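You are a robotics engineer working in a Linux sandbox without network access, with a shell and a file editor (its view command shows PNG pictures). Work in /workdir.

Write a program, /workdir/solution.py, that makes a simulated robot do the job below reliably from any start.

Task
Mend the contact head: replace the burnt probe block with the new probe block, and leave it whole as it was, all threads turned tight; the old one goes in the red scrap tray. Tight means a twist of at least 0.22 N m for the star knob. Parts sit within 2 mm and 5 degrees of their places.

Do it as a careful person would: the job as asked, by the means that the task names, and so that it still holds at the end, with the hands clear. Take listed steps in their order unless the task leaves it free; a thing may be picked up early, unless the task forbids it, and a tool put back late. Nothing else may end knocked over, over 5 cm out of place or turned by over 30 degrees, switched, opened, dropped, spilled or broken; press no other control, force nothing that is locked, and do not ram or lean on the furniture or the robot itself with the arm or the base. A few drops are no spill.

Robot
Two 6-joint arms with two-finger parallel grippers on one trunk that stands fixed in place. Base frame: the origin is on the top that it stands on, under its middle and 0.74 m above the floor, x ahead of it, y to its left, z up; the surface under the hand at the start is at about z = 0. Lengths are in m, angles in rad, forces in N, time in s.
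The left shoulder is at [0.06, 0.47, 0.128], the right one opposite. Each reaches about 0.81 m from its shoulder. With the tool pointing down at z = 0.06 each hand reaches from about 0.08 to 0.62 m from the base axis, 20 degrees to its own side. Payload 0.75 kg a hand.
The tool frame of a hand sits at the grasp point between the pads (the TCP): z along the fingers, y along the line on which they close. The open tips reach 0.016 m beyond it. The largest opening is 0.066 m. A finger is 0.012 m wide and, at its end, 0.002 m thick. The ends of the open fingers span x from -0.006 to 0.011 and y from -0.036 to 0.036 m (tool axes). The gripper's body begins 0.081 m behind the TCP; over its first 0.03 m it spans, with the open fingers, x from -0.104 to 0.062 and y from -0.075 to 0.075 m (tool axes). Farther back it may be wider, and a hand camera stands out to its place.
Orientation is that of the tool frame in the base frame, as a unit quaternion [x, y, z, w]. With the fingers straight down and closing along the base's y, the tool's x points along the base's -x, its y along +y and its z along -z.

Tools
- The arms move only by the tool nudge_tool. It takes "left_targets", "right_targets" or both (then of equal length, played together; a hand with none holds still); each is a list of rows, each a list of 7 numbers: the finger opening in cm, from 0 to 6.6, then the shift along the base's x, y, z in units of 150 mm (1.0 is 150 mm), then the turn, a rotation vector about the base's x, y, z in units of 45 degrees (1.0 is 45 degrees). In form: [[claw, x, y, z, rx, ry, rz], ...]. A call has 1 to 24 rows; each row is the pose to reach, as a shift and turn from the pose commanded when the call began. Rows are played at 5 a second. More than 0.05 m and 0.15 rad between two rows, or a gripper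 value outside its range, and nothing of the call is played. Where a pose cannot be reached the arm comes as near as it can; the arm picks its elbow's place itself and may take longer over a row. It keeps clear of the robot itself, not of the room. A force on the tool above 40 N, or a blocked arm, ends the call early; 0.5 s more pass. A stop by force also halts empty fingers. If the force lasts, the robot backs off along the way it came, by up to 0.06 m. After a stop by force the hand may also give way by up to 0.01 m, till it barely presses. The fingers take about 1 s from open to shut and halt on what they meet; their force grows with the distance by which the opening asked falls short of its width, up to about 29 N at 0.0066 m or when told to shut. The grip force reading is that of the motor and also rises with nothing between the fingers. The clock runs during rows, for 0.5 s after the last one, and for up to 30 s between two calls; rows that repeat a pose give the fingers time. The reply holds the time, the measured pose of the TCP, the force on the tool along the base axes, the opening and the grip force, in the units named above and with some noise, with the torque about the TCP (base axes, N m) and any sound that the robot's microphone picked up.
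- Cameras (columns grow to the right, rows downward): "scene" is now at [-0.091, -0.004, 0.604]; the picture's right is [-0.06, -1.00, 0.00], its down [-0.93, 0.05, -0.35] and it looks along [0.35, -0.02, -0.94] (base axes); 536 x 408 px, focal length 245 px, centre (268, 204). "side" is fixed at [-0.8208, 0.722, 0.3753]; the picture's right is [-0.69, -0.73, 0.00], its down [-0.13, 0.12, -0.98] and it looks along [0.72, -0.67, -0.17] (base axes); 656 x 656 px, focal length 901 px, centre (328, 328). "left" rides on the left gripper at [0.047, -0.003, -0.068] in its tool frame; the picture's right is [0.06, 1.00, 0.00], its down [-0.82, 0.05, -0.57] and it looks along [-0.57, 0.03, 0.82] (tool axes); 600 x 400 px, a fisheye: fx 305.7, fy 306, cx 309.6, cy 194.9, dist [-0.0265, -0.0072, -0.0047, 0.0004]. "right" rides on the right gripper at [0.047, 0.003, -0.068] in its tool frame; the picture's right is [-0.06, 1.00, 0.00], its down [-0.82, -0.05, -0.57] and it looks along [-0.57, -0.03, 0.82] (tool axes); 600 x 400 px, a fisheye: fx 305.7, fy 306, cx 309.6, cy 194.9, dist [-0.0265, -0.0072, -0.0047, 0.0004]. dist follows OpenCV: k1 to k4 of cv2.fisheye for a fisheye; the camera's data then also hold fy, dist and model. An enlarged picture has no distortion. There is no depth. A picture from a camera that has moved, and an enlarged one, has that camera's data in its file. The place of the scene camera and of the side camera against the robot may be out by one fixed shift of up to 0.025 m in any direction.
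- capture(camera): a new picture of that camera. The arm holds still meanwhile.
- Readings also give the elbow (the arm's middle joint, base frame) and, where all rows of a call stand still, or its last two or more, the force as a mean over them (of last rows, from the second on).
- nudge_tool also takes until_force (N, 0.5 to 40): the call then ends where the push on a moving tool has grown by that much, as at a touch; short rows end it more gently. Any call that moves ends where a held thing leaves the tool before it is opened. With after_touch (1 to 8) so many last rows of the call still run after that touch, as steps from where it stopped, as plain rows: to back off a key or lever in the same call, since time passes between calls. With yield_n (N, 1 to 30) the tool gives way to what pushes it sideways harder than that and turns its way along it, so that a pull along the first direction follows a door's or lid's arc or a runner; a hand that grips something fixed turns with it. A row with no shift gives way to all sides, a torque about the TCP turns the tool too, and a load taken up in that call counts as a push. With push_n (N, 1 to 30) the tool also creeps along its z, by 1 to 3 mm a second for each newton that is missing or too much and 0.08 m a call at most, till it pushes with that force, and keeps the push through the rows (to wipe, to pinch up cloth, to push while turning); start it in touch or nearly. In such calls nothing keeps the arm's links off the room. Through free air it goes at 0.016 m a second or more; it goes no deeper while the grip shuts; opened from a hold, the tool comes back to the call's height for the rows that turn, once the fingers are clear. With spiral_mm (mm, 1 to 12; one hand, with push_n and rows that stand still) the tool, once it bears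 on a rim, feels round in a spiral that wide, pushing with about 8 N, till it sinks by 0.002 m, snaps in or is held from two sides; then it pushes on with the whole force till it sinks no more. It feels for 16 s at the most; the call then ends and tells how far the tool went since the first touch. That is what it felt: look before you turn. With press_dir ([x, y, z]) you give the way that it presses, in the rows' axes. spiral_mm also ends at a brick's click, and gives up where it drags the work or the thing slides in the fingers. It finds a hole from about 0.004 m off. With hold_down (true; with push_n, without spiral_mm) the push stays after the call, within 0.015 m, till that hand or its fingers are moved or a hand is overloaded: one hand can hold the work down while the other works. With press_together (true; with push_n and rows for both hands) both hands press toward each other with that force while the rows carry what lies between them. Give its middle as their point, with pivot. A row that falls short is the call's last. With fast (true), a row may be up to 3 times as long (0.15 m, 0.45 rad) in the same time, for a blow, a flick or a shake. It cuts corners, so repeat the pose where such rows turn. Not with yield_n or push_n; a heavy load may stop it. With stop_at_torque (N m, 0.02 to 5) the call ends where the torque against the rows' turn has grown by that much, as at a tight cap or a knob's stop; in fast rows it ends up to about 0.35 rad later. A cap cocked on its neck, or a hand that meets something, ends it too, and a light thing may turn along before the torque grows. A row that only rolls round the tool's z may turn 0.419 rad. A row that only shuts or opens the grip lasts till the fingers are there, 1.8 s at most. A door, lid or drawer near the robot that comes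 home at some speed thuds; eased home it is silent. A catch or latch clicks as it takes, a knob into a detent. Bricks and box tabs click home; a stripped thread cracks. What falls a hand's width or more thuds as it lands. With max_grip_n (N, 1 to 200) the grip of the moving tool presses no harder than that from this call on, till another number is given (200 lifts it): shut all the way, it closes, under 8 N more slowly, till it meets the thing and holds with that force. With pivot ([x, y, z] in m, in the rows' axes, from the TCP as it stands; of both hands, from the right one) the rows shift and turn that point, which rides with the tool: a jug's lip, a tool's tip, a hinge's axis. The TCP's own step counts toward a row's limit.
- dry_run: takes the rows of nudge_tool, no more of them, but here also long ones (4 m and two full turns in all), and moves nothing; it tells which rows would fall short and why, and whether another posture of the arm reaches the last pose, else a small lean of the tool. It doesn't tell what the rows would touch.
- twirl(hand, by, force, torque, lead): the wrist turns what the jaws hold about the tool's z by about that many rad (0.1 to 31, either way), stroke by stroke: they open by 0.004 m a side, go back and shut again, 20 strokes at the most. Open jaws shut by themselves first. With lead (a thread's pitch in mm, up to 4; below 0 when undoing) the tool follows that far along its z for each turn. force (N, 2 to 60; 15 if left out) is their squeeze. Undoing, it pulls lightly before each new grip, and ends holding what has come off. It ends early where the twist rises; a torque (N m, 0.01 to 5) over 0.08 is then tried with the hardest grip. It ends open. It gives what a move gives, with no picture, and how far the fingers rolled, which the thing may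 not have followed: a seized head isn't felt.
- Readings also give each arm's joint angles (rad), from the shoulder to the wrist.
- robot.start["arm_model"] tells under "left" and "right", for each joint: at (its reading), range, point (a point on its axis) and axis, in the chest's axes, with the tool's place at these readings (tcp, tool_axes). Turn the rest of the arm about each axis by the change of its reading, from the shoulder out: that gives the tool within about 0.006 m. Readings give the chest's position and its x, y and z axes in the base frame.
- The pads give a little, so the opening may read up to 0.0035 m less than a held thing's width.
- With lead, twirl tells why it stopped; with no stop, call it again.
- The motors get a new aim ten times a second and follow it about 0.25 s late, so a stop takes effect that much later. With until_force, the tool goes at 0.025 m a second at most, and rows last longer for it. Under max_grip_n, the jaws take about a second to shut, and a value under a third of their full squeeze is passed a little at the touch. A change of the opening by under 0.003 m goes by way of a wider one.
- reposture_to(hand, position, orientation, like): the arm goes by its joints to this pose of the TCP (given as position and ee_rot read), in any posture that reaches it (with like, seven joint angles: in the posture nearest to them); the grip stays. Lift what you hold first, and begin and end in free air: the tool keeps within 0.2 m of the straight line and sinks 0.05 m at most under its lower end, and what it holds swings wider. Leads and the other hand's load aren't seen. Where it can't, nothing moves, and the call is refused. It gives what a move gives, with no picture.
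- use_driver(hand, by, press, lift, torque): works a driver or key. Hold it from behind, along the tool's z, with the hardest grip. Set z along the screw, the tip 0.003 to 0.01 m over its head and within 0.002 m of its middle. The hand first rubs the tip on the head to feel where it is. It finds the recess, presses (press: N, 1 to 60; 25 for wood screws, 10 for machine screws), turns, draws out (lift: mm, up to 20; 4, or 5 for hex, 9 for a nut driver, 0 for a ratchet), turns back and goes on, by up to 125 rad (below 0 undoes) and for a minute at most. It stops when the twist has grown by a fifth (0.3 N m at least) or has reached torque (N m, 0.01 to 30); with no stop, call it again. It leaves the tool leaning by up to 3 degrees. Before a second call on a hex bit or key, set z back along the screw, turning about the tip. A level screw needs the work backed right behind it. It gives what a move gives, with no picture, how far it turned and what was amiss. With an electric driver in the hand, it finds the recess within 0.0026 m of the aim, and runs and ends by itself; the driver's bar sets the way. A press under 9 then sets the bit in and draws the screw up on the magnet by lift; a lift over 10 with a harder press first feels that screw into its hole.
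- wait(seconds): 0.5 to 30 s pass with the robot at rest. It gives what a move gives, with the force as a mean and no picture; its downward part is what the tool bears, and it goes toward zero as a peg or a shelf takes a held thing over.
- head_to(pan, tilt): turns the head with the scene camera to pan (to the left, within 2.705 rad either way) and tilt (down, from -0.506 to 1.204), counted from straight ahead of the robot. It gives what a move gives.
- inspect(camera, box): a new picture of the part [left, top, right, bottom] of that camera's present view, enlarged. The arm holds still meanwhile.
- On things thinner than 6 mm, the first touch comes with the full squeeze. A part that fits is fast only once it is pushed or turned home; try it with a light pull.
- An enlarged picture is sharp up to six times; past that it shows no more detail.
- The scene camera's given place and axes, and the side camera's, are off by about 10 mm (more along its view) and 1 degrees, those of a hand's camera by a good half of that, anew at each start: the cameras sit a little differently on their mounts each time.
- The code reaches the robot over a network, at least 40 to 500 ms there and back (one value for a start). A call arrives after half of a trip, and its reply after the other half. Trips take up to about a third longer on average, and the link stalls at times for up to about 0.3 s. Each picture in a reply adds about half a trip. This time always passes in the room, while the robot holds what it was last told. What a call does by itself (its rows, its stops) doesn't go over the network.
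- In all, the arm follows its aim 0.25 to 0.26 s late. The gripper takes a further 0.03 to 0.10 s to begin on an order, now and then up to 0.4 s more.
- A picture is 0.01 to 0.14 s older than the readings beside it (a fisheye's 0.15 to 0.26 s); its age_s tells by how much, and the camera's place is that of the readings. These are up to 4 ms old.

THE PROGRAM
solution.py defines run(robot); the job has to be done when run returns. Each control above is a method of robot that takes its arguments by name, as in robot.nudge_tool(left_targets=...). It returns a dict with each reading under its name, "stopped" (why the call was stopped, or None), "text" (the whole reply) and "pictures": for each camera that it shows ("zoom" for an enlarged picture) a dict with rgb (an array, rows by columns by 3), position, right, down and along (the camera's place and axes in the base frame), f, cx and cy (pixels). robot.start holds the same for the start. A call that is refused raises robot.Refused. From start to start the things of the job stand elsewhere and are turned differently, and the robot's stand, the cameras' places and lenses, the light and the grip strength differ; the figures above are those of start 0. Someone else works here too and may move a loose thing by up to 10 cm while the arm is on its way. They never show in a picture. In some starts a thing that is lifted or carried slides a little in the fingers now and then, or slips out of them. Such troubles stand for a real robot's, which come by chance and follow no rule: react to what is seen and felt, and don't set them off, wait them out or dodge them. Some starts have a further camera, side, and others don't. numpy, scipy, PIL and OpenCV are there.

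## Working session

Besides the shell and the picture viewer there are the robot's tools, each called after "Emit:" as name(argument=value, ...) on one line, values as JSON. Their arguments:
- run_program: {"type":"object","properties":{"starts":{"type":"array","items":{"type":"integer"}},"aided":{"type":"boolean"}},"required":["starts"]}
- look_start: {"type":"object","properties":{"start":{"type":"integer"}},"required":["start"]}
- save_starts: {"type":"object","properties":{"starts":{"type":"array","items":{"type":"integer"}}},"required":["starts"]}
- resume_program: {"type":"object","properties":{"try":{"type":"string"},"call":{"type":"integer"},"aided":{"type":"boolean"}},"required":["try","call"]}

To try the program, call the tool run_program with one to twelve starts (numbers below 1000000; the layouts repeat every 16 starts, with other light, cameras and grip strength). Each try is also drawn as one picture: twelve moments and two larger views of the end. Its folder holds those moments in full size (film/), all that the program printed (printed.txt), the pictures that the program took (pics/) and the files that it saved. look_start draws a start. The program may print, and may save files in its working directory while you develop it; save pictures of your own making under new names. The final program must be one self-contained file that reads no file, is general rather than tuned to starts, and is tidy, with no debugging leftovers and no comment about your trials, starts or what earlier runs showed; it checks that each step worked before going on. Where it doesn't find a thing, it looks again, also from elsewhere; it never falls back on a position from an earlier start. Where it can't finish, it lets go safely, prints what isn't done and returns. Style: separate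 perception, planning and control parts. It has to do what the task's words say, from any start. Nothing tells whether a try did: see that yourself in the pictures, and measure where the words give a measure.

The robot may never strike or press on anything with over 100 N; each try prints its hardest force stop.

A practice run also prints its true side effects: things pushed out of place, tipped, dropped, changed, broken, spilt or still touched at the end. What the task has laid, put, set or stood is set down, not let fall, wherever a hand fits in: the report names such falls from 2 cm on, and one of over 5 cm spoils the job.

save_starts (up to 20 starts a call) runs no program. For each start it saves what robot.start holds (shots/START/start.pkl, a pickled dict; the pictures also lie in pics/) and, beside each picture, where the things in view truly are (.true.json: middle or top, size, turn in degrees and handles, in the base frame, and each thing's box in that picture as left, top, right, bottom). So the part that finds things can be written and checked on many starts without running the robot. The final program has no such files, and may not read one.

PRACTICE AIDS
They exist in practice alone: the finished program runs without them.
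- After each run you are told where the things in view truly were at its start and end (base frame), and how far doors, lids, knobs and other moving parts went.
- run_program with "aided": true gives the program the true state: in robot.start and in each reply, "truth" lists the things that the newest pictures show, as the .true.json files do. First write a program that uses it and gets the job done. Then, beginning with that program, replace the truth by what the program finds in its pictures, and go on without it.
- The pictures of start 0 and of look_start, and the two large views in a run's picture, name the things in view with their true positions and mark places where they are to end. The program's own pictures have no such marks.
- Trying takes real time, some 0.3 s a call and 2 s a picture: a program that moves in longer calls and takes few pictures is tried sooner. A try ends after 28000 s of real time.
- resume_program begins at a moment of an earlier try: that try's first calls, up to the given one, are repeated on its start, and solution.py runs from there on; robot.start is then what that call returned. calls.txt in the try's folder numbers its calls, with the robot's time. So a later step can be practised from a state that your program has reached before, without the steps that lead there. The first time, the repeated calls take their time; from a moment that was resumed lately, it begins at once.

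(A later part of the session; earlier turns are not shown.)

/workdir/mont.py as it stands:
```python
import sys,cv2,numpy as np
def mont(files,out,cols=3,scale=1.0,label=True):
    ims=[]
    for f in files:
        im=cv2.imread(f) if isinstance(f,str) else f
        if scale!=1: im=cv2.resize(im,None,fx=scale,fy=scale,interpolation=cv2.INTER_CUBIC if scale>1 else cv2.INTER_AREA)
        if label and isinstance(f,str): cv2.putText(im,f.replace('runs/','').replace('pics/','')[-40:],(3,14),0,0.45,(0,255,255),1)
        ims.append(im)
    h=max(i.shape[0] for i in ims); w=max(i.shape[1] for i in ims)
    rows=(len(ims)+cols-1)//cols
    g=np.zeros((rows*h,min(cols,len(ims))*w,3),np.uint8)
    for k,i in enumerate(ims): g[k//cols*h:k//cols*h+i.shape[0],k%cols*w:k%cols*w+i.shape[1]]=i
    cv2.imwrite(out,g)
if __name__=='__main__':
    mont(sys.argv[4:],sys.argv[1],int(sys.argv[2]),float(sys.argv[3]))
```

```bash
cd /workdir; cat src/h_plan.py src/i_arm.py
```

```text
# ======================================================================================
# Planning: grasps, free places and routes
# ======================================================================================

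FULLY_OPEN = 66 * MM
MOST_LEAN = 38 * DEG
OVER_LOOSE_THINGS = 42 * MM

# `tool` is in the part's frame; `depth` is how far the fingers reach down past the part.
Grasp = namedtuple('Grasp', 'tool width opening depth')


def wrist_angle(shoulder, tool):
    """About where the last joint stands with the tool at this pose."""
    out = tool[:2, 3] - shoulder[:2]
    return wrapped(np.arctan2(out[1], out[0]) - heading(tool))


def straight(shoulder, start, goal, pace=25 * MM, spin=0.13):
    """Poses along a straight line, rolling the way round that the wrist has room for."""
    swing = wrapped(heading(goal) - heading(start))
    change = wrist_angle(shoulder, goal) - wrist_angle(shoulder, start)
    if abs(change + swing) > np.pi and abs(swing) > 20 * DEG:
        swing -= 2 * np.pi * np.sign(swing)
    shift = goal[:3, 3] - start[:3, 3]
    lean = turn_vector(turn([0, 0, -swing]) @ goal[:3, :3] @ start[:3, :3].T)
    count = int(max(norm(shift) / pace, (abs(swing) + norm(lean)) / spin)) + 1
    return [pose(start[:3, 3] + share * shift,
                 turn([0, 0, share * swing]) @ turn(share * lean) @ start[:3, :3])
            for share in np.arange(1, count + 1) / count]


def through(shoulder, stops, **pace):
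    return [each for a, b in zip(stops, stops[1:]) for each in straight(shoulder, a, b, **pace)]


def hovering(tool, points):
    """The tool raised so that its points (in its own frame) pass over all loose things."""
    return raised(tool, max(OVER_LOOSE_THINGS - apply(tool, points)[:, 2].min(), 0))


def suits_the_seat(part, hold):
    """Whether the part, held like this, can be put in its seat with the head in view."""
    tool = inverse(nearest_alike(part, hold, inverse(part.usual_grasp)))
    return tool_lean(tool) < 17 * DEG and abs(wrapped(heading(tool) - 90 * DEG)) < 32 * DEG


def pinch_poses(part, place):
    """All poses of the tool at the part's level pinches, with the pinch's width."""
    for axis, point, width in part.pinches:
        across = place[:3, :3] @ axis
        if abs(across[2]) < np.sin(35 * DEG):
            down = (across * across[2] - UP) / np.sqrt(1 - across[2] ** 2)
            for side, lean in product((1, -1), (0, 12, -12, 24, -24, 36, -36)):
                axes = np.c_[np.cross(side * across, down), side * across, down]
                yield pose(apply(place, point), axes @ turn([0, lean * DEG, 0])) @ pose(-PAD), width


def grasp_options(world, shoulder, part):
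    """Grasps that touch nothing, the best first.

    The best are those with which the part can go into its seat, or else be stood upright.
    """
    place, options = world.poses[part], []
    for tool, width in pinch_poses(part, place):
        wrist, inner = abs(wrist_angle(shoulder, tool)), inverse(place) @ tool
        if wrist > 168 * DEG:
            continue
        cost = wrist / np.pi + (width - part.pinches[0][2]) ** 2 / (20 * MM) ** 2
        cost += 2 * abs(tool[2, 1]) + 0.5 * (part is KNOB and width > part.pinches[0][2])
        if part is BURNT:
            cost += tool_lean(tool) / (20 * DEG)
        else:
            cost += tool_lean(inner) / (20 * DEG) + 2 * (not suits_the_seat(part, inverse(inner)))
        for squeeze, (room, rise) in enumerate(((24, 0), (24, 4), (12, 0), (12, 4))):
            opening = min(width + room * MM, FULLY_OPEN)
            points = gripper_points(opening)
            low = apply(tool, points)[:, 2].min()
            goal = backed(tool, max(rise * MM, (1.5 * MM - low) / -tool[2, 2]))
            depth = FINGER_TIP - apply(inverse(goal) @ place, part.hull)[:, 2].min()
            way = np.vstack([apply(backed(goal, back), points) for back in (0, depth / 2, depth)])
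            if low > -4 * MM and world.gap(way, part) > 1.5 * MM:
                grasp = Grasp(inverse(place) @ goal, width, opening, depth)
                options.append((cost + 0.4 * squeeze, grasp))
                break
    return [grasp for _, grasp in sorted(options, key=lambda option: option[0])]


def best_stance(hold):
    """The held part's attitude that is nearest to upright within the lean of the tool."""
    lean = turn_onto(inverse(hold)[:3, 2], -UP)
    return turn(lean * max(1 - MOST_LEAN / max(norm(lean), 1e-9), 0))


def parking_options(world, shoulder, part, hold):
    """Poses in which to stand the held part: near the head, with room, away from the edge."""
    head, stance, options = world.poses[HEAD][:3, 3], best_stance(hold), []
    for spot in head + grid(np.eye(3), (0.2, 0.36), 0.015):
        if spot[0] < 0.03 or not 0.21 < norm((spot - shoulder)[:2]) < 0.5:
            continue
        room = world.gap([spot + [0, 0, 0.0122]]) - part.radius
        if room < 0.01 or any(norm((spot - other)[:2]) < 0.08 for other in world.taken):
            continue
        for yaw in np.arange(-3, 5) * 45 * DEG:
            place = resting(part, spot, yaw, stance)
            tools = [place @ inverse(hold), resting(part, spot, yaw) @ part.usual_grasp]
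            wrist = max(abs(wrist_angle(shoulder, tool)) for tool in tools)
            if wrist < 140 * DEG:
                cost = 0.3 * norm(spot - head) - 1.5 * min(room, 0.045) - 0.3 * min(spot[0], 0.12)
                options.append((cost + 0.01 * wrist + 0.004 * abs(yaw), place, tools))
    points, tried = gripper_points(FULLY_OPEN), []
    options.sort(key=lambda option: option[0])
    for clearance, (_, place, tools) in product((22 * MM, 14 * MM), options):
        if (not any(is_near(place, other, 0.04, 20 * DEG) for other in tried)
                and min(world.gap(apply(tool, points)) for tool in tools) > clearance):
            tried.append(place)
            yield place


def tray_options(world, held):
    """Poses for the burnt block, now at `held`, in the middle of the tray's floor."""
    return [raised(resting(BURNT, world.poses[TRAY][:3, 3], yaw * DEG, held[:3, :3]), TRAY_FLOOR)
            for yaw in (0, 45, -45, 90, -90, 180)]


def route_options(world, shoulder, points, start, goal):
    """Lists of stops on which the tool's points keep clear of all things, the lowest first."""
    ends = start[2, 3], goal[2, 3]
    heights = [min(ends)] + [max(ends) + rise for rise in (0, 0.015, 0.03, 0.05, 0.08, 0.12)]
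    middle = (start[:3, 3] + goal[:3, 3]) / 2
    detours = [[pose(middle + [x, 0, 0], end[:3, :3])]
               for x in (0.05, -0.05) for end in (goal, start)]
    for detour, height in product([[]] + detours, heights):
        stops = [hovering(raised(stop, max(height - stop[2, 3], 0)), points)
                 for stop in [start] + detour + [goal]]
        if all(world.gap(apply(each, points)) > 13 * MM
               for each in through(shoulder, stops, pace=15 * MM, spin=0.2)):
            yield stops + [goal]


def viewpoints(world, shoulder):
    """Poses from which a hand's camera sees the head and the bench round it."""
    middle, side = apply(world.poses[HEAD], HEAD.middle), np.sign(shoulder[1])
    views = ((0, 0.05, -90), (0, 0.1, -90), (0.07, 0.13, -90), (0, 0.22, -90), (0, 0.05, 0),
             (0, 0.22, 0))
    return [tool_down((middle[0] + x, middle[1] + side * y, 0.17), side * yaw * DEG)
            for x, y, yaw in views]


# ======================================================================================
# Control: moving an arm
# ======================================================================================

ROWS_A_CALL, SHIFT_UNIT, TURN_UNIT = 24, 0.15, 45 * DEG
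HAND_VIEW, FINGER_VIEW = [155, 0, 465, 310], [150, 40, 470, 360]


class Trouble(Exception):
    """A step didn't work out; looking again and trying anew may mend it."""


class Link:
    """The robot with its newest readings."""

    def __init__(self, robot):
        self.robot, self.readings = robot, robot.start

    def call(self, control, **arguments):
        try:
            reply = getattr(self.robot, control)(**arguments)
        except self.robot.Refused as refusal:
            raise Trouble(f'{control} was refused: {refusal}') from refusal
        if 'left_position' in reply:
            self.readings = reply
        return reply

    def shoulder(self, side):
        joints = self.robot.start['arm_model'][side]
        return np.array(joints['point'][0]) + self.robot.start['chest position']

    def picture(self, camera, box=None):
        if box is None:
            return Picture(self.call('capture', camera=camera)['pictures'][camera])
        reply = self.call('inspect', camera=camera, box=[int(round(edge)) for edge in box])
        return Picture(reply['pictures']['zoom'])


class Arm:
    """Moves one arm. Poses are true ones; its tracker turns them into readings."""

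    def __init__(self, link, side, world):
        self.link, self.side, self.world, self.tracker = link, side, world, Tracker(world)
        self.shoulder = link.shoulder(side)
        self.opening, self.held_width = FULLY_OPEN, 0.0
        self.refresh()
        nearly_down = is_near(tool_down(self.tool[:3, 3]), self.tool, MM, 3 * DEG)
        self.aim = (tool_down((0, 0, 0)) if nearly_down else self.tool)[:3, :3]

    def reading(self, name):
        return np.array(self.link.readings[f'{self.side}_{name}'], float)

    def refresh(self):
        rotation = Rotation.from_quat(self.reading('ee_rot')).as_matrix()
        self.tracker.read = pose(self.reading('position'), rotation)
        self.tracker.opening = float(self.reading('gripper_width'))

    @property
    def tool(self):
        return self.tracker.tool

    @property
    def load(self):
        return self.tracker.load

    def push(self, way):
        """The force against a move along `way`, the joints' friction included."""
        return -float(self.reading('ft_force') @ way)

    def twist(self):
        """The torque against a clockwise roll, the last joint's friction included."""
        return -float(self.reading('wrist_torque') @ self.tracker.read[:3, 2])

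    def rows(self, origin, readings):
        """Rows that lead from `origin` through poses, all as the readings would give them.

        The turns are made about the axes of the commanded pose, which the arm trails,
        and they run on past half a turn.
        """
        trail, last, rows = self.aim @ origin[:3, :3].T, np.zeros(3), []
        for each in readings:
            vector = trail @ turn_vector(each[:3, :3] @ origin[:3, :3].T)
            if norm(vector - last) > np.pi:
                vector *= 1 - 2 * np.pi / max(norm(vector), 1e-9)
            shift, last = (each[:3, 3] - origin[:3, 3]) / SHIFT_UNIT, vector
            rows.append([self.opening * 100, *shift.tolist(), *(vector / TURN_UNIT).tolist()])
        return rows

    def follow(self, poses, **options):
        """Plays the poses. Gives why the robot stopped early, or None."""
        origin, poses = self.tracker.read, [self.tracker.reading_for(each) for each in poses]
        while poses:
            some, poses = poses[:ROWS_A_CALL], poses[ROWS_A_CALL:]
            rows = self.rows(origin, some)
            reply = self.link.call('nudge_tool', **{f'{self.side}_targets': rows}, **options)
            self.refresh()
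            self.aim, origin = turn(np.array(rows[-1][4:]) * TURN_UNIT) @ self.aim, some[-1]
            if reply['stopped']:
                self.aim = self.tracker.read[:3, :3]
                return reply['stopped']
        return None

    def can_pass(self, stops):
        """Whether the arm can pass the stops without meeting the robot or a joint's end."""
        poses = through(self.shoulder, [self.tool] + stops)
        some = np.unique(np.linspace(0, len(poses) - 1, ROWS_A_CALL).round().astype(int))
        rows = self.rows(self.tracker.read, [self.tracker.reading_for(poses[k]) for k in some])
        reply = self.link.call('dry_run', **{f'{self.side}_targets': rows})
        return 'fall short' not in reply['text']

    def go(self, goal, **pace):
        stopped = self.follow(straight(self.shoulder, self.tool, goal, **pace))
        if self.load and self.tracker.opening < self.held_width - 8 * MM:
            name, self.tracker.load = self.load.name, None
            raise Trouble(f'the {name} slipped out of the fingers')
        if stopped:
            raise Trouble(f'the {self.side} arm was stopped: {stopped}')

    def settle(self, goal, within=1 * MM, tries=2, **pace):
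        """Goes to the goal again and again, as the soft joints come to rest short of it."""
        for _ in range(tries):
            if not is_near(self.tool, goal, within, within / (100 * MM)):
                self.go(goal, **pace)

    def advance(self, goal, step, press, way=-UP):
        """Feels its way to the goal along `way`. Gives whether something bars it first."""
        def left():
            return (goal[:3, 3] - self.tool[:3, 3]) @ way
        free = [max(self.push(way), 0.0)]
        for _ in range(int(left() / step) + 10):
            before = left()
            if before < 1.2 * MM:
                break
            self.go(pose(-way * max(before - step, 0)) @ goal)
            if before - left() > min(step, before) / 2:
                free.append(self.push(way))
            elif self.push(way) > np.median(free) + press:
                return True
        return False

    def draw_up(self, height, pull):
        """Draws the load straight up. Gives False, back at the start, if it is held fast."""
        start, free = self.tool, max(self.push(UP), 0.0)
        for _ in range(int(height / (3 * MM)) + 4):
            risen = self.tool[2, 3] - start[2, 3]
            if risen > height - 2 * MM:
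                break
            self.go(raised(start, min(risen + (4 * MM if risen < 3 * MM else 8 * MM), height)))
            if self.push(UP) > free + pull and self.tool[2, 3] - start[2, 3] < risen + MM:
                self.go(raised(start, -self.push(UP) * 0.4 * MM))
                return False
        return True

    def withdraw(self, distance=35 * MM):
        """Draws the open fingers back, at first in short steps so that they keep their line."""
        start = self.tool
        for back in (4 * MM, 9 * MM, 16 * MM, distance):
            self.go(backed(start, back))

    def roll(self, angle, **options):
        """Turns the tool about its own z, clockwise as seen from above."""
        count = int(abs(angle) / 0.3) + 1
        self.follow([self.tool @ upright((0, 0, 0), angle * (k + 1) / count)
                     for k in range(count)], **options)

    def set_opening(self, opening):
        self.opening = min(opening, FULLY_OPEN)
        self.follow([self.tool])

    def shut_on(self, part, width):
        self.set_opening(0.0)
        self.held_width = self.tracker.opening
        if not -4 * MM < self.held_width - width < 6 * MM:
            self.set_opening(max(width, self.held_width) + 20 * MM)
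            raise Trouble(f'the fingers did not shut well on the {part.name}')
```

```bash
cd /workdir; cat src/j_hand.py src/k_job.py
```

```text
# ======================================================================================
# Control: handling parts by sight
# ======================================================================================

class Hand(Arm):
    """An arm that finds its way, and picks and places parts by what its camera sees."""

    def bulk(self):
        """Points on the hand and its load, in the tool's frame."""
        points = gripper_points(max(self.opening, self.tracker.opening))
        if self.load:
            points = np.vstack([points, apply(self.tracker.hold, self.load.surface)])
        return points

    def travel(self, goal):
        routes = route_options(self.world, self.shoulder, self.bulk(), self.tool, goal)
        for stops in islice(routes, 10):
            if self.can_pass(stops):
                for stop in stops:
                    self.settle(stop, 6 * MM)
                return
        raise Trouble(f'no clear way was found for the {self.side} hand')

    def can_reach(self, *stops):
        """A rough test, by a way from above, of whether the arm gets to some poses."""
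        above = raised(stops[0], max(0.15 - stops[0][2, 3], 0))
        return self.can_pass([raised(self.tool, max(0.15 - self.tool[2, 3], 0)), above, *stops])

    def rest_pose(self):
        """Out of the other hand's way and of the scene camera's view; a load is kept low."""
        if self.load:
            return tool_down((0.29, self.shoulder[1], 0.09))
        return tool_down((0.24, 0.85 * self.shoulder[1], 0.28))

    def park(self):
        if norm((self.tool - self.rest_pose())[:3, 3]) > 0.05:
            self.travel(self.rest_pose())

    def back_off(self):
        """Gets clear of whatever the hand was busy with."""
        if not self.load and self.opening == 0:
            self.set_opening(self.tracker.opening + 20 * MM)
        if self.tool[2, 3] < 0.11:
            self.go(raised(self.tool, 4 * MM))
            self.go(raised(self.tool, 20 * MM), pace=10 * MM)

    def look(self):
        picture = self.link.picture(self.side, HAND_VIEW)
        self.tracker.update(picture)
        return picture

    def look_at(self, thing):
        """Gives whether a thing is about where it should be, and corrects its pose.

        If it isn't there, it is looked for in the rest of the picture or else forgotten.
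        """
        picture = self.look()
        if self.tracker.sight(picture, thing):
            return True
        del self.world.poses[thing]
        if thing is not TRAY:
            self.tracker.discover(picture, thing)
        return False

    def make_sure_of(self, thing):
        if not self.look_at(thing):
            raise Trouble(f'the {thing.name} is not where it was')

    def get_bearings(self):
        """Finds how the hand's camera sits and, from above the head, where the hand truly is."""
        tracker = self.tracker
        self.set_opening(FULLY_OPEN)
        for view in viewpoints(self.world, self.shoulder)[:3]:
            self.travel(view)
            if tracker.mount is None:
                tracker.calibrate(self.link.picture(self.side, FINGER_VIEW))
            if tracker.mount is not None:
                if tracker.sight(self.link.picture(self.side, HAND_VIEW), HEAD):
                    return
        raise Trouble(f'the {self.side} hand did not see the head')

    def search_for(self, part):
        """Looks for a part from several places with the hand's own camera."""
        for view in filter(self.can_reach, viewpoints(self.world, self.shoulder)):
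            self.travel(view)
            if self.tracker.discover(self.look(), part):
                return True
        return False

    def hover_over(self, part):
        """Chooses a grasp and goes above it; chooses anew if the part lies otherwise."""
        for _ in range(3):
            place = self.world.poses[part]
            for grasp in grasp_options(self.world, self.shoulder, part)[:30]:
                near = backed(place @ grasp.tool, grasp.depth + 6 * MM)
                if self.can_reach(raised(near, 25 * MM), near, place @ grasp.tool):
                    break
            else:
                del self.world.poses[part]
                raise Trouble(f'no way was found to grip the {part.name}')
            self.set_opening(grasp.opening)
            self.travel(hovering(raised(near, 25 * MM), self.bulk()))
            self.make_sure_of(part)
            if is_near(place, self.world.poses[part], 10 * MM, 8 * DEG):
                break
        return grasp

    def pick(self, part):
        poses, grasp = self.world.poses, self.hover_over(part)
        self.settle(backed(poses[part] @ grasp.tool, grasp.depth + 6 * MM), 2 * MM)
        self.make_sure_of(part)
        goal = poses[part] @ grasp.tool
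        self.advance(goal, 7 * MM, 9, goal[:3, 2])
        self.make_sure_of(part)
        goal = poses[part] @ grasp.tool
        if not is_near(self.tool, goal, 6 * MM, 10 * DEG):
            raise Trouble(f'the fingers did not get round the {part.name}')
        self.settle(goal, 1.5 * MM)
        self.shut_on(part, grasp.width)

        seat, height = self.world.seat(part), 20 * MM
        if norm((poses[part] - seat)[:2, 3]) < 35 * MM:
            height = max(height, seat[2, 3] + part.entry + 10 * MM - self.world.underside(part))
        hold = inverse(self.tool) @ poses.pop(part)
        self.tracker.load = part
        self.tracker.hold = nearest_alike(part, hold, inverse(part.usual_grasp))
        if not self.draw_up(height, 14):
            self.release()
            raise Trouble(f'the {part.name} did not come free')
        self.look()

    def release(self):
        """Lets go of a load that stands on something, and looks at it from a little higher."""
        part = self.load
        self.go(raised(self.tool, 1 * MM))
        self.world.note(part, self.tool @ self.tracker.hold)
        self.tracker.load = None
        self.set_opening(self.held_width + 22 * MM)
        self.withdraw()
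        self.look_at(part)

    def set_down(self, place):
        """Lowers the load till it bears on something, about at `place`, and lets go."""
        goal = place @ inverse(self.tracker.hold)
        if not self.advance(raised(goal, 8 * MM), 8 * MM, 12):
            self.advance(raised(goal, -14 * MM), 2 * MM, 3)
        self.release()

    def carry_over(self, places, height):
        """Carries the load to above the first of the places that the arm reaches."""
        for place in islice(places, 12):
            goal = place @ inverse(self.tracker.hold)
            if self.can_reach(raised(goal, height), goal):
                self.travel(raised(goal, height))
                return place
        raise Trouble(f'no place was found for the {self.load.name}')

    def stand_aside(self):
        """Stands the load on a free spot of the bench, as upright as the grasp allows."""
        part = self.load
        places = parking_options(self.world, self.shoulder, part, self.tracker.hold)
        place = self.carry_over(places, OVER_LOOSE_THINGS)
        spot = apply(place, part.middle)
        if not self.tracker.sees_bare_bench(self.look(), spot, part.radius):
            self.world.taken.append(spot)
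            raise Trouble('something is in the way')
        self.set_down(place)

    def set_down_here(self):
        held = self.tool @ self.tracker.hold
        self.set_down(raised(held, -apply(held, self.load.hull)[:, 2].min()))

    def put_in_tray(self):
        poses = self.world.poses
        tray = poses[TRAY]
        place = self.carry_over(tray_options(self.world, self.tool @ self.tracker.hold), 46 * MM)
        self.make_sure_of(TRAY)
        place = pose((poses[TRAY] - tray)[:3, 3]) @ place
        self.settle(raised(place @ inverse(self.tracker.hold), 42 * MM), 4 * MM)
        self.set_down(place)

    def insert(self, rest):
        """Lowers the load into its seat till it stands `rest` above its final place.

        Gives whether it went in; if not, it is still held.
        """
        part, tracker = self.load, self.tracker
        seat = self.world.seat(part)

        def goal(height, aside=(0, 0)):
            return seat @ pose((*np.multiply(aside, MM), height)) @ inverse(tracker.hold)

        self.travel(goal(max(part.entry + 22 * MM, 0.09 - part.seat[2, 3])))
        self.look()
        for aside in ((0, 0), (0, 0), (0, 1.2), (0, -1.2), (1.2, 0), (-1.2, 0)):
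            self.settle(goal(part.entry + 13 * MM), 2 * MM, tries=3, pace=10 * MM)
            self.look()
            for height in (10, 8, 6):
                self.go(goal(part.entry + height * MM, aside))
            self.look()
            if not (tracker.head_seen and tracker.load_seen and suits_the_seat(part, tracker.hold)):
                return False
            self.advance(goal(rest - 5 * MM, aside), 2 * MM, 8)
            self.look()
            miss = step_between(raised(seat, rest), self.tool @ tracker.hold)
            if norm(miss[:2]) < 3 * MM and miss[2] < 2 * MM and norm(miss[3:5]) < 5 * DEG:
                self.release()
                return True
            self.draw_up(part.entry + 13 * MM - rest - miss[2], 25)
        return False


class KnobTurner:
    """Turns the star knob on its stud, stroke by stroke, and watches its height."""

    STROKE, OPENING = 120 * DEG, 48 * MM
    TIGHT = 0.38  # N m over the running friction: well above the 0.22 N m that are asked for

    def __init__(self, hand):
        self.hand, self.world = hand, hand.world

    def grip_pose(self, back=0.0):
        """The tool over the stud with its pads on two flats, rolled `back` from its view."""
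        yaw = 100 * DEG + wrapped(yaw_of(self.world.poses[KNOB]) - 10 * DEG, KNOB.period)
        position = apply(self.world.seat(KNOB), (0, 0, self.world.knob_height() + 26.5 * MM))
        return tool_down(position, yaw - back)

    def see_height(self):
        self.hand.make_sure_of(KNOB)
        if not self.world.is_knob_on_stud():
            raise Trouble('the star knob is not on the stud')
        return self.world.knob_height()

    def measure(self):
        self.hand.settle(self.grip_pose(), 2 * MM, spin=0.14)
        return self.see_height()

    def reach(self):
        self.hand.set_opening(self.OPENING)
        self.hand.travel(raised(self.grip_pose(), 35 * MM))
        self.see_height()
        self.hand.settle(raised(self.grip_pose(), 18 * MM), 2 * MM)
        return self.measure()

    def grip(self, back=0.0):
        self.hand.settle(self.grip_pose(back), 1.2 * MM, tries=4, spin=0.14)
        self.hand.shut_on(KNOB, KNOB.pinches[0][2])
        return heading(self.hand.tool)

    def let_go(self, gripped_at):
        """Opens, and moves the knob's believed pose along its thread."""
        turned, height = wrapped(heading(self.hand.tool) - gripped_at), self.world.knob_height()
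        self.hand.set_opening(self.OPENING)
        rise = np.clip(height + PITCH * turned / (2 * np.pi), 0, THREAD_LENGTH) - height
        self.world.poses[KNOB] = self.world.poses[KNOB] @ upright((0, 0, rise), turned)

    def stroke(self, direction, **options):
        """One stroke, down the thread for direction 1 and up for -1. Gives the twist."""
        gripped_at = self.grip(0.0 if direction > 0 else self.STROKE)
        self.hand.roll(direction * self.STROKE, **options)
        twist = self.hand.twist()
        self.let_go(gripped_at)
        return twist

    def undo(self):
        """Turns the knob up till it rides loose on the stud's end."""
        height = self.reach()
        for _ in range(14):
            last = height > THREAD_LENGTH - 0.45 * MM
            for _ in range(2 if last else 3):
                self.stroke(-1)
            before, height = height, self.measure()
            if last or (height > THREAD_LENGTH - 1.5 * MM and height < before + 0.4 * MM):
                self.hand.withdraw(25 * MM)
                return
        raise Trouble('the star knob does not come off')

    def run_down(self):
        """Turns the knob down to near its seat. Gives the twist that this takes."""
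        height, twists = self.reach(), []
        for count in range(14):
            strokes = min(int((height - 0.3 * MM) / (PITCH * self.STROKE / (2 * np.pi))), 3)
            if strokes < 1:
                return np.median(twists) if twists else 0.1
            if count > 2 and height > THREAD_LENGTH - 1 * MM:
                self.hand.withdraw(25 * MM)
                self.hand.pick(KNOB)
                raise Trouble('the star knob does not take the thread')
            twists += [self.stroke(1, stop_at_torque=0.4) for _ in range(strokes)]
            height = self.measure()
        raise Trouble('the star knob does not run down its thread')

    def tighten(self):
        """Gives the twist that the knob took, over the friction."""
        friction = self.run_down()
        for _ in range(6):
            gripped_at = self.grip()
            for _ in range(15):
                self.hand.roll(self.STROKE / 15)
                twist = self.hand.twist() - friction
                if twist > self.TIGHT:
                    self.hand.roll(-1.5 * DEG)
                    self.let_go(gripped_at)
                    self.hand.withdraw()
                    return twist
            self.let_go(gripped_at)
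            self.measure()
        raise Trouble('the star knob does not get tight')


# ======================================================================================
# The job
# ======================================================================================

class Job:
    """The steps. Each begins from what is known, so that it can simply be tried again."""

    def __init__(self, robot):
        self.link = Link(robot)
        self.world = World([self.link.shoulder(side) for side in ('left', 'right')])
        self.surveyor = Surveyor(self.link, self.world)
        self.hands = [Hand(self.link, side, self.world) for side in ('left', 'right')]
        self.left, self.right = self.hands
        self.turner = KnobTurner(self.right)

    def know(self, thing, hand):
        """Finds a thing whose place isn't known: by the scene camera, else by the hand's."""
        if thing in self.world.poses:
            return
        for each in self.hands:
            each.park()
        if not (self.surveyor.find(thing) or hand.search_for(thing)):
            raise Trouble(f'the {thing.name} was not found')

    def find_head(self):
        if HEAD in self.world.poses:
            return
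        for hand in self.hands:
            hand.go(raised(hand.tool, max(0.31 - hand.tool[2, 3], 0.0)))
            hand.go(raised(hand.rest_pose(), 0.03))
        for pan, tilt in ((0, 1.15), (0, 0.95), (0.15, 1.2), (-0.15, 1.2)):
            self.link.call('head_to', pan=pan, tilt=tilt)
            if self.surveyor.find_head():
                return
        raise Trouble('the contact head was not found')

    def get_ready(self):
        """Finds the things, and moves the world's frame to where the right arm feels it."""
        self.find_head()
        for thing in (TRAY, NEW):
            self.surveyor.find(thing)
        self.right.get_bearings()
        shift = -self.right.tracker.offset * [1, 1, 0]
        self.surveyor.correct(pose(shift))
        self.right.tracker.offset += shift

    def take_off(self, part):
        hand = self.right
        if not hand.load:
            self.know(part, hand)
            if self.world.underside(part) < 8 * MM:
                return
            if part is KNOB and self.world.is_knob_on_stud():
                self.turner.undo()
            hand.pick(part)
        hand.stand_aside()

    def scrap_burnt_block(self):
        hand = self.left
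        self.right.park()
        if hand.tracker.read_when_seen is None:
            hand.get_bearings()
        self.know(TRAY, hand)
        if not hand.load:
            self.know(BURNT, hand)
            if self.world.is_in_tray(BURNT):
                return
            hand.pick(BURNT)
        hand.put_in_tray()
        self.know(BURNT, hand)
        if not self.world.is_in_tray(BURNT):
            raise Trouble('the burnt probe block is not in the tray')

    def put_on(self, part):
        """Seats a part. One that lies or is held wrongly is first stood aside and taken anew."""
        hand = self.right
        self.left.park()
        for _ in range(6):
            if not hand.load:
                self.know(part, hand)
                if self.world.is_knob_on_stud() if part is KNOB else self.world.is_seated(part):
                    return
                hand.pick(part)
            rest = THREAD_LENGTH if part is KNOB else 0.0
            if not (suits_the_seat(part, hand.tracker.hold) and hand.insert(rest)):
                hand.stand_aside()
        raise Trouble(f'the {part.name} is not in its seat')

    def screw_on_knob(self):
        self.put_on(KNOB)
        print(f'the star knob is tight at about {self.turner.tighten():.2f} N m')

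    def check_head(self):
        hand = self.right
        for part in (KNOB, BAR, NEW):
            self.know(part, hand)
            hand.travel(self.world.poses[HEAD] @ tool_down((0, 0.01, 0.13), 90 * DEG))
            if not (hand.look_at(part) and self.world.is_seated(part)):
                raise Trouble(f'the {part.name} was not seen in its seat')

    def persist(self, step, tries=8):
        for attempt in range(tries):
            try:
                if attempt:
                    for hand in self.hands:
                        hand.back_off()
                step()
                return True
            except Trouble as trouble:
                print(trouble)
        return False

    def clear_away(self):
        for hand in self.hands:
            for let_go in (hand.stand_aside, hand.set_down_here):
                self.persist(lambda: hand.load and let_go(), 2)
            self.persist(hand.park, 3)

    def steps(self):
        return [('find the contact head', self.get_ready),
                ('take off the star knob', lambda: self.take_off(KNOB)),
                ('take off the clamp bar', lambda: self.take_off(BAR)),
                ('put the burnt probe block in the tray', self.scrap_burnt_block),
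                ('seat the new probe block', lambda: self.put_on(NEW)),
                ('put on the clamp bar', lambda: self.put_on(BAR)),
                ('screw on the star knob', self.screw_on_knob),
                ('check the head', self.check_head)]

    def do(self):
        steps = self.steps()
        while steps and self.persist(steps[0][1]):
            steps.pop(0)
        self.clear_away()
        if steps:
            print('not done: ' + '; '.join(name for name, _ in steps))
        else:
            print('the contact head is mended')


def run(robot):
    Job(robot).do()
```

```bash
cd /workdir; cat dev/dbg.py dev/drop.py dev/offl.py dev/res.py dev/lg.sh dev/mk.sh dev/ov.py dev/crop.py dev/pv.py; ls runs runs/019* | head -60
```

```text
# ---- dev only
import pickle, io as _io, time as _time
np.set_printoptions(precision=4,suppress=True,linewidth=200)
LOGF=open('log.txt','w')
def log(*a): print(*a,file=LOGF,flush=True)
def fmt(T): return '%s %s'%((T[:3,3]*1e3).round(1),np.degrees(turn_vector(T)).round(1))
FLIP=np.diag([-1.,1,-1,1])
DBG=dict(truth=[],fits=[],n=0,world=None,step=0)
def thing(n):
    for t in DBG['truth']:
        if t['name']==n: return t
def rel(T):
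    w=DBG['world']; return inverse(w.poses[HEAD])@T if w and HEAD in w.poses else T
def true_pose(part):
    t=thing(part.name) if part is not TRAY else thing('red scrap tray')
    return t and '%s y%d t%d'%((np.array(t['centre'])*1e3).round(),wrapped((t['yaw']+90)*DEG)/DEG,t['tilt'])
_call=Link.call
def call(self,control,**a):
    DBG['n']+=1; r=_call(self,control,**a)
    if 'truth' in r: DBG['truth']=r['truth']
    if r.get('stopped'): log('   #%d STOP'%DBG['n'],control,r['stopped'])
    ex=[x for x in r['text'].split('\n') if x and not x.startswith(('left','right','chest','head','time','stopped'))]
    if ex and control in('nudge_tool','twirl','wait'): log('   #%d TEXT'%DBG['n'],ex)
    if control=='dry_run': DBG['dry']=r['text'][:150].replace('\n',' ')
    return r
Link.call=call
def show(arm,tag=''):
    t=arm.tracker; s='#%d %s %s F%s w%.1f g%.0f'%(DBG['n'],tag,fmt(rel(arm.tool)@FLIP),arm.reading('ft_force'),t.opening*1e3,arm.reading('grasp_force'))
    if t.load: s+=' | load '+fmt(inverse(t.load.seat)@rel(arm.tool@t.hold))+' true '+str(true_pose(t.load))
    elif DBG.get('part'): s+=' true '+str(true_pose(DBG['part']))
    log(s)
NAMES={HEAD:'head',TRAY:'tray',BAR:'bar',KNOB:'knob',NEW:'new',BURNT:'burnt',LEAFLET:'leaflet'}
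def _others(others): return [(NAMES.get(b) or [k for k in FINGERS if FINGERS[k] is b][0],T) for b,T in others if b in NAMES or b in FINGERS.values()]
def _keep(**k):
    DBG['fits'].append(dict(n=DBG['n'],**k))
    with open('fits.pkl','ab') as f: pickle.dump(DBG['fits'][-1],f)
_locate=locate
def locate(picture,th,guess,doubt,others=()):
    f=_locate(picture,th,guess,doubt,others); DBG['fit']=f
    _keep(thing=NAMES.get(th),guess=guess,doubt=doubt,placed=f.placed,share=f.share,count=f.count,others=_others(others)); return f
_sight=Tracker.sight
def sight(self,picture,thing,*a):
    T=self.tool; r=_sight(self,picture,thing,*a); f=DBG['fit']
    log('   #%d sight'%DBG['n'],NAMES[thing],r,'%.2f %d'%(f.share,f.count),'tool',fmt(pose(self.tool[:3,3]-T[:3,3],self.tool[:3,:3]@T[:3,:3].T)),'' if thing is HEAD else 'at '+fmt(rel(self.world.poses[thing]))+' true '+str(true_pose(thing)))
    return r
Tracker.sight=sight
_sl=Tracker.sight_load
def sight_load(self,picture):
    T=self.hold; r=_sl(self,picture); f=DBG['fit']
    log('   #%d load'%DBG['n'],r,'%.2f %d'%(f.share,f.count),'change',fmt(inverse(T)@self.hold)); return r
Tracker.sight_load=sight_load
_cal=Tracker.calibrate
def calibrate(self,picture):
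    r=_cal(self,picture); log('   calib',r,r and fmt(inverse(inverse(picture.pose)@self.read)@inverse(self.mount))); return r
Tracker.calibrate=calibrate
def _found(f,th,camera,others,**k):
    P=camera@f.placed; log('   #%d recognise'%DBG['n'],th.name,'%.2f %d'%(f.share,f.count),'mid',(apply(P,th.middle)*1e3).round(),'y%d t%d'%(yaw_of(P)/DEG,tilt_of(P)/DEG),'true',true_pose(th))
    _keep(thing=NAMES.get(th),placed=f.placed,camera=camera,share=f.share,count=f.count,others=_others(others),**k); return f
_fl,_fh,_ff=find_loose,find_head,find_leaflet
def find_loose(picture,camera,th,spot,others):
    f=_fl(picture,camera,th,spot,others); log('   #%d match %.2f'%(DBG['n'],f.count and colour_match(picture,th,f.placed,others)),convinces(picture,th,f,others))
    return _found(f,th,camera,others,spot=spot,truth=thing(th.name))
def find_head(picture,spot): return _found(_fh(picture,spot),HEAD,picture.pose,(),spot=spot)
def find_leaflet(picture): return _found(_ff(picture),LEAFLET,picture.pose,())
def wrap(cls,name,after=True):
    f=getattr(cls,name)
    def g(self,*a,**k):
        arm=self if isinstance(self,Arm) else getattr(self,'hand',None)
        DBG['world']=self.world; link=(arm or self).link
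        if arm and arm.load: DBG['part']=arm.load
        for x in a:
            if isinstance(x,Part): DBG['part']=x
        if not after and not(name=='know' and a[0] in self.world.poses): log('#%d >> %s'%(DBG['n'],name),*[x.name for x in a if isinstance(x,Body)],'t=%d real=%d'%(link.readings['time'],_time.time()-T0))
        r=f(self,*a,**k)
        if after: show(arm,name+('' if r is None else '=%.3g'%r if np.isscalar(r) else ''))
        return r
    setattr(cls,name,g)
T0=_time.time()
for n in 'get_ready take_off scrap_burnt_block put_on check_head know clear_away'.split(): wrap(Job,n,False)
for n in 'pick insert stand_aside set_down put_in_tray release get_bearings search_for'.split(): wrap(Hand,n,False)
for n in 'undo tighten'.split(): wrap(KnobTurner,n,False)
for n in 'stroke tighten'.split(): wrap(KnobTurner,n)
wrap(Hand,'travel')
for n in 'shut_on draw_up advance withdraw'.split(): wrap(Arm,n)
_cf=Arm.can_pass
def can_pass(self,stops):
    r=_cf(self,stops)
    if not r: log('   #%d cannot reach'%DBG['n'],fmt(stops[-1]@FLIP),DBG['dry'][:90])
    return r
Arm.can_pass=can_pass
_ti=Trouble.__init__
def _tinit(self,text): log('#%d TROUBLE %s'%(DBG['n'],text)); _ti(self,text)
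Trouble.__init__=_tinit

def _named(job):
    d={v:k for k,v in NAMES.items()}; d.update(stand=job.world.stand,world=job.world,link=job.link,left=job.left,right=job.right,ltr=job.left.tracker,rtr=job.right.tracker); return d
def _state(job): return (job.surveyor,job.world,job.left,job.right,job.left.tracker,job.right.tracker)
def snapshot(job):
    ids={id(v):k for k,v in _named(job).items()}
    class P(pickle.Pickler):
        def persistent_id(s,o): return ids.get(id(o))
    b=_io.BytesIO(); P(b).dump([o.__dict__ for o in _state(job)]); return b.getvalue()
def restore(job,blob):
    d=_named(job)
    class U(pickle.Unpickler):
        def persistent_load(s,k): return d[k]
    for o,st in zip(_state(job),U(_io.BytesIO(blob)).load()): o.__dict__.update(st)
    job.left.refresh(); job.right.refresh(); DBG['world']=job.world
SNAPS=[]
def snap(job):
    SNAPS.append((DBG['n'],DBG['step'],snapshot(job))); pickle.dump(SNAPS,open('snaps.pkl','wb')); log('#%d SNAP step %d'%(DBG['n'],DBG['step']))
_steps=Job.steps
def steps(self):
    def mk(i,f):
        def g(): DBG['step']=i; snap(self); f()
        return g
    return [(n,mk(i,f)) for i,(n,f) in enumerate(_steps(self))][DBG['step']:]
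Job.steps=steps

# ---- dev only: lets parts fall on the way, to practise the recovery
DROP=dict(rng=None,seen=set(),armed=False,P=0.6)
_travel2=Hand.travel
def travel(self,goal):
    if DROP['rng'] is None: DROP['rng']=np.random.default_rng(int(abs(self.link.robot.start['left_position'][0])*1e5)+SEED)
    key=(self.load and self.load.name,DBG['step'])
    if self.load and key not in DROP['seen']:
        DROP['seen'].add(key); DROP['armed']=DROP['rng'].random()<DROP['P']
    try: return _travel2(self,goal)
    finally: DROP['armed']=False
Hand.travel=travel
_follow2=Arm.follow
def follow(self,poses,**o):
    if DROP['armed'] and self.load and norm((poses[-1]-self.tool)[:2,3])>0.04:
        DROP['armed']=False; poses=poses[:18]; k=int(DROP['rng'].integers(0,len(poses))); poses=poses[:k+3]; poses=poses+[poses[-1]]*(k+9-len(poses))
        origin=self.tracker.read; rows=self.rows(origin,[self.tracker.reading_for(p) for p in poses[:24]])
        for r in rows[k:k+3]: r[0]=min(self.held_width*100+1.2,6.6)
        log('#%d DROP'%DBG['n'],self.load.name,'at',fmt(rel(poses[k]@self.tracker.hold)))
        reply=self.link.call('nudge_tool',**{f'{self.side}_targets':rows}); self.refresh(); self.aim=self.tracker.read[:3,:3]
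        return reply['stopped']
    return _follow2(self,poses,**o)
Arm.follow=follow
SEED=0
# offline job from a snapshot: job=offline(run,call)
import os
exec(open('/workdir/dev/common.py').read())
_fmt=fmt
_cwd=os.getcwd(); os.chdir('/tmp'); exec(open('/workdir/dev/dbg.py').read()); os.chdir(_cwd); fmt=_fmt
class Fake:
    class Refused(Exception): pass
def offline(run,n):
    r=Fake(); r.start=pickle.load(open('/workdir/shots/%d/start.pkl'%(int(run.split('start')[1])%16),'rb'))
    job=Job(r); blob=[s for s in pickle.load(open(f'/workdir/runs/{run}/snaps.pkl','rb')) if s[0]==n][0][2]
    d=_named(job)
    class U(pickle.Unpickler):
        def persistent_load(s,k): return d[k]
        def find_class(s,m,nm): return globals()[nm] if nm in ('Grasp',) else super().find_class(m,nm)
    for o,st in zip(_state(job),U(_io.BytesIO(blob)).load()): o.__dict__.update(st)
    return job
# usage: res.py run call [experiment.py with def experiment(job)] -> solution.py that resumes from that snapshot
import sys,pickle,base64,subprocess
run,n=sys.argv[1],int(sys.argv[2])
S=[s for s in pickle.load(open(f'/workdir/runs/{run}/snaps.pkl','rb')) if s[0]==n][0]
subprocess.run('cd /workdir; dev/mk.sh src/*.py dev/dbg.py '+' '.join(sys.argv[3:]),shell=True)
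open('/workdir/solution.py','a').write(f'''
def run(robot):
    import base64
    job=Job(robot); restore(job,base64.b64decode({base64.b64encode(S[2])!r})); DBG['n']={n}; DBG['step']={S[1]}
    {'experiment(job)' if sys.argv[3:] else 'job.do()'}
''')
#!/bin/sh
# lg.sh run from to  (call numbers)
awk -v a=$2 -v b=$3 '{m=match($0,/#[0-9]+/); n=m?substr($0,RSTART+1,RLENGTH-1)+0:n; if(n>=a&&n<=b)print}' /workdir/runs/$1/log.txt | sed 's/ sd \[[^]]*\]//; s/  */ /g; s/\[ /[/g; s/ \]/]/g; s/tool \[-\?0\. -\?0\. -\?0\.\] \[-\?0\. -\?0\. -\?0\.\]//' | cut -c1-200
#!/bin/sh
cat "$@" > /workdir/solution.py
exec(open('/workdir/dev/common.py').read())
overlay(sys.argv[1],[int(a) for a in sys.argv[2:]],cols=min(3,len(sys.argv)-2))
# crop.py run thing n1 n2 ... : raw crop + overlay around the last fit of that thing
exec(open('/workdir/dev/common.py').read())
ims=[]
for spec in sys.argv[2:]:
    run,n=spec.split(':') if ':' in spec else (run,spec); n=int(n)
    f=[f for f in fits(run) if f['n']==n and f['thing']==sys.argv[1]][-1]; th=BODY[f['thing']]
    pic=load(f['file']); c=pic.project(apply(f['placed'],th.middle)); r=int(1.4*th.radius*pic.focal/apply(f['placed'],th.middle)[2])
    for ov in (0,1):
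        im=cv2.resize(pic.rgb[:,:,::-1].copy(),None,fx=2,fy=2,interpolation=cv2.INTER_CUBIC)
        im=np.uint8(255*(im/255.)**0.7)
        if ov: draw(pic,alone(th),f['placed'],f['O'],im,2)
        im=cv2.getRectSubPix(im,(4*r,4*r),(float(2*c[0]),float(2*c[1]))); im=cv2.resize(im,(400,400))
        cv2.putText(im,'%d %.2f'%(n,f['share']),(5,390),0,0.6,(0,255,255),1); ims.append(im)
mont(ims,'/tmp/m.png',4,1)
# pv.py run:call ... -> raw pictures
exec(open('/workdir/dev/common.py').read())
ims=[]
for spec in sys.argv[1:]:
    run,n=spec.split(':') if ':' in spec else (run,spec)
    im=cv2.imread(picmap(run)[int(n)]); s=520/im.shape[1]; im=cv2.resize(im,None,fx=s,fy=s); cv2.putText(im,spec,(5,20),0,0.6,(0,255,255),2); ims.append(im)
mont(ims,'/tmp/m.png',3,1)
runs:
002_start1
003_start0
004_start0
005_start0
005_start13
005_start4
006_start0
006_start5
007_start0
008_start0
009_start0
010_start0
011_start0
012_start0
013_start0
014_start0
014_start2
015_start0
016_start0
016_start1
016_start2
016_start3
016_start4
016_start5
017_start1
017_start11
017_start2
017_start3
017_start4
017_start5
018_start0
018_start10
018_start11
018_start12
018_start13
018_start14
018_start15
018_start27
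018_start6
018_start7
018_start8
018_start9
019_start16
019_start17
019_start18
019_start19
019_start20
019_start21
019_start22
019_start23
019_start24
019_start25
019_start26
019_start28
020_start4
021_start17
022_start4

runs/019_start16:
```

```bash
cd /workdir; cat runs/01[6-9]*/log.txt runs/02*/log.txt | grep -E "TEXT|STOP" | sed 's/#[0-9]*//; s/[0-9][0-9.]*/N/g' | cut -c1-260 | sort | uniq -c | sort -rn | head -30; cat dev/common.py; ls runs/019_start16 runs/022_start4
```

```text
    369     TEXT ['stops so far: N, the hardest at N N']
     12     TEXT ['heard: thud']
      3     STOP nudge_tool stopped in row N (right hand): the held thing left the tool; the commanded pose is now the measured one
      2     STOP nudge_tool stopped in row N (right hand): the force on the tool passed its limit at N N (the readings are from after the stop); the commanded pose is now the measured one
      1     STOP nudge_tool stopped in row N (left hand): the held thing left the tool; the commanded pose is now the measured one
import json,glob,pickle,sys,time
for f in sorted(glob.glob('/workdir/src/*.py')): exec(compile(open(f).read(),f,'exec'))
np.set_printoptions(precision=4,suppress=True,linewidth=170)
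sys.path.insert(0,'/workdir')
from mont import mont
def load(path):
    path=path[:-4] if path.endswith('.png') else path
    d=json.load(open(path+'.json')); d['rgb']=cv2.imread(path+'.png')[:,:,::-1].copy(); return Picture(d)
def draw(pic,members,placed,others=(),im=None,scale=1):
    if im is None: im=cv2.resize(pic.rgb[:,:,::-1].copy(),None,fx=scale,fy=scale,interpolation=cv2.INTER_CUBIC)
    o=Outline(pic,members,placed,others)
    if len(o.points)==0: return im
    off,tr=o.find(placed,3)
    for p,a,t in zip(o.pixels(placed),off,tr):
        q=((p+0.5)*scale-0.5)*16
        cv2.circle(im,(int(q[0]),int(q[1])),16,(0,255,0) if abs(a)<1.5 and t>0.2 else (255,0,255),-1,cv2.LINE_AA,4)
    return im
def fmt(T): return '%s %s'%((T[:3,3]*1e3).round(1),np.degrees(turn_vector(T)).round(2))
def truths(s):
    return {x['name']:x for f in glob.glob(f'/workdir/shots/{s}/pics/*.true.json') for x in (lambda j:j if isinstance(j,list) else j.get('things',j))(json.load(open(f)))}
BODY=dict(head=HEAD,tray=TRAY,bar=BAR,knob=KNOB,new=NEW,burnt=BURNT,leaflet=LEAFLET); BODY.update(FINGERS)
def picmap(run):
    calls=[int(l.split()[0]) for l in open(f'/workdir/runs/{run}/calls.txt') if l.split()[-1] in('inspect','capture')]
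    files=sorted(glob.glob(f'/workdir/runs/{run}/pics/*.png'),key=lambda f:int(f.split('/')[-1].split('_')[0])); files=[f for f in files if not f.split('/')[-1].startswith('000')]
    return dict(zip(calls[-len(files):],files))
def fits(run):
    m=picmap(run); F=[]; fh=open(f'/workdir/runs/{run}/fits.pkl','rb')
    try:
        while 1:
            x=pickle.load(fh); F+=x if isinstance(x,list) else [x]
    except EOFError: pass
    for f in F: f['file']=m.get(f['n']); f['O']=[(BODY[k],T) for k,T in f['others']]
    return F
def overlay(run,ns,out='/tmp/m.png',cols=3,scale=0.9):
    F=fits(run); m=picmap(run); ims=[]
    for n in ns:
        pic=load(m[n]); im=pic.rgb[:,:,::-1].copy()
        for f in F:
            if f['n']==n and f['thing']: draw(pic,alone(BODY[f['thing']]),f['placed'],f['O'],im)
        cv2.putText(im,str(n),(5,590),0,0.7,(0,255,255),2); ims.append(im)
    mont(ims,out,cols,scale)
runs/019_start16:
calls.txt
film.png
fits.pkl
log.txt
printed.txt
snaps.pkl
solution.py

runs/022_start4:
calls.txt
film.png
log.txt
printed.txt
solution.py
```

```bash
cd /workdir; cat runs/022_start4/log.txt | cut -c1-400 | tail -20; cat runs/021_start17/log.txt | cut -c1-400| tail; cat runs/020_start4/log.txt | cut -c1-300 | tail -8; cat dev/e9.py; grep -n "out of reach" runs/*/printed.txt runs/*/log.txt | cut -c1-300 | head
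```

```text
   #436 cannot reach [ 116.7 -346.8   19.1] [ -14.4   -5.6 -137. ] right hand would fall short: row 17, 18 (row 17: the arm would meet the robot's body; shor
   #437 cannot reach [ 124.8 -339.4   15. ] [-13.3  34.3  40.9] right hand would fall short: row 8, 9, 10, 11, 12, 13, 14, 15, 16, 17, 18, 19, 20, 21, 22,
   #438 CAN [ 118.4 -345.3   19.8] [ -28.7  -11.1 -135.1] 17 every row is in reach
   #439 follow 1 [ 102.4 -332.6  121.8] [ 26.3   2.2 161.1] -> [ 102.6 -332.9  123.2] [ 26.1   2.  161.3] [ 0.901 -0.574  0.     2.489  0.281  1.417 -1.993] 
   #440 CAN [ 129.7 -334.9   79.3] [ -28.7  -11.1 -135.1] 11 every row is in reach
   #441 follow 9 [ 129.7 -334.9   79.3] [ -28.7  -11.1 -135.1] -> [ 130.9 -337.3   80.9] [-26.2  24.5 120.5] [ 1.393 -0.225  0.     2.435 -0.225  1.396 -0.654] 
   #442 STOP nudge_tool stopped in row 17 (right hand): the force on the tool passed its limit at 49 N (the readings are from after the stop); the commanded pose is now the measured one
   #442 TEXT ['stops so far: 1, the hardest at 49 N']
   #442 follow 21 [ 129.7 -334.9   79.3] [ -28.7  -11.1 -135.1] -> [ 119.1 -319.3   93.7] [-38.1  75.8  59.4] [ 1.134  0.456  0.     2.068  0.072  2.018 -0.134] 
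#442 TROUBLE the right arm was stopped: stopped in row 17 (right hand): the force on the tool passed its limit at 49 N (the readings are from after the stop); the commanded pose is now the measured one

def run(robot):
    job=Job(robot); h=job.right
    def tell(tag): print(tag,fmt(h.tool@FLIP),'aim',fmt(pose(rotation=h.aim)@FLIP)[-22:],[l for l in h.link.readings['text'].split('\n') if not l.startswith(('left_','right_','chest','head'))],h.link.readings['stopped'])
    az=80*DEG; u=np.array([np.cos(az),np.sin(az),0]); p=h.shoulder*[1,1,0]+0.15*u
    h.go(tool_down(p+[0,0,0.2],az)); h.go(tool_down(p+[0,0,0.05],az)); tell('down')
    h.go(tool_down(p+[0,0,0.05],az+80*DEG)); tell('turn')
    h.link.call('nudge_tool',right_targets=[[6.6,0,0,0.3,0,0,0],[6.6,0,0,0.6,0,0,0],[6.6,0,0,0.6,0,0,0]]); h.refresh(); tell('up')
    h.aim=h.tracker.read[:3,:3]
    h.go(tool_down(p+[0,0,0.15],az+80*DEG)); tell('turn2')
    h.go(tool_down(p+[0,0,0.03],az+80*DEG)); tell('down2')
    h.link.call('nudge_tool',right_targets=[[6.6,0,0,0.2,0,0,0]]); h.refresh(); tell('up 30')
    print({k:v for k,v in robot.start['arm_model']['right'].items() if k in('range',)})
runs/022_start4/printed.txt:2:turn [  83.4 -323.1   48.4] [  0.4   0.4 107.6] aim .] [ -0.   -0.  159.9] ['time: 7.2', "right hand out of reach, approached as far as the arm can: row 5 (row 5: the arm would meet the robot's body; short by 0.0 m and 0.157 rad)", "right joints allow a turn about the t
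runs/022_start4/printed.txt:5:down2 [  88.3 -319.9   75.4] [  0.8  -1.3 160. ] aim .] [ -1.5  -0.5 160. ] ['time: 12.0', "right hand out of reach, approached as far as the arm can: row 4 (row 4: the arm would meet the robot's body; short by 0.014 m and 0.0 rad)", "right joints allow a turn about the
```

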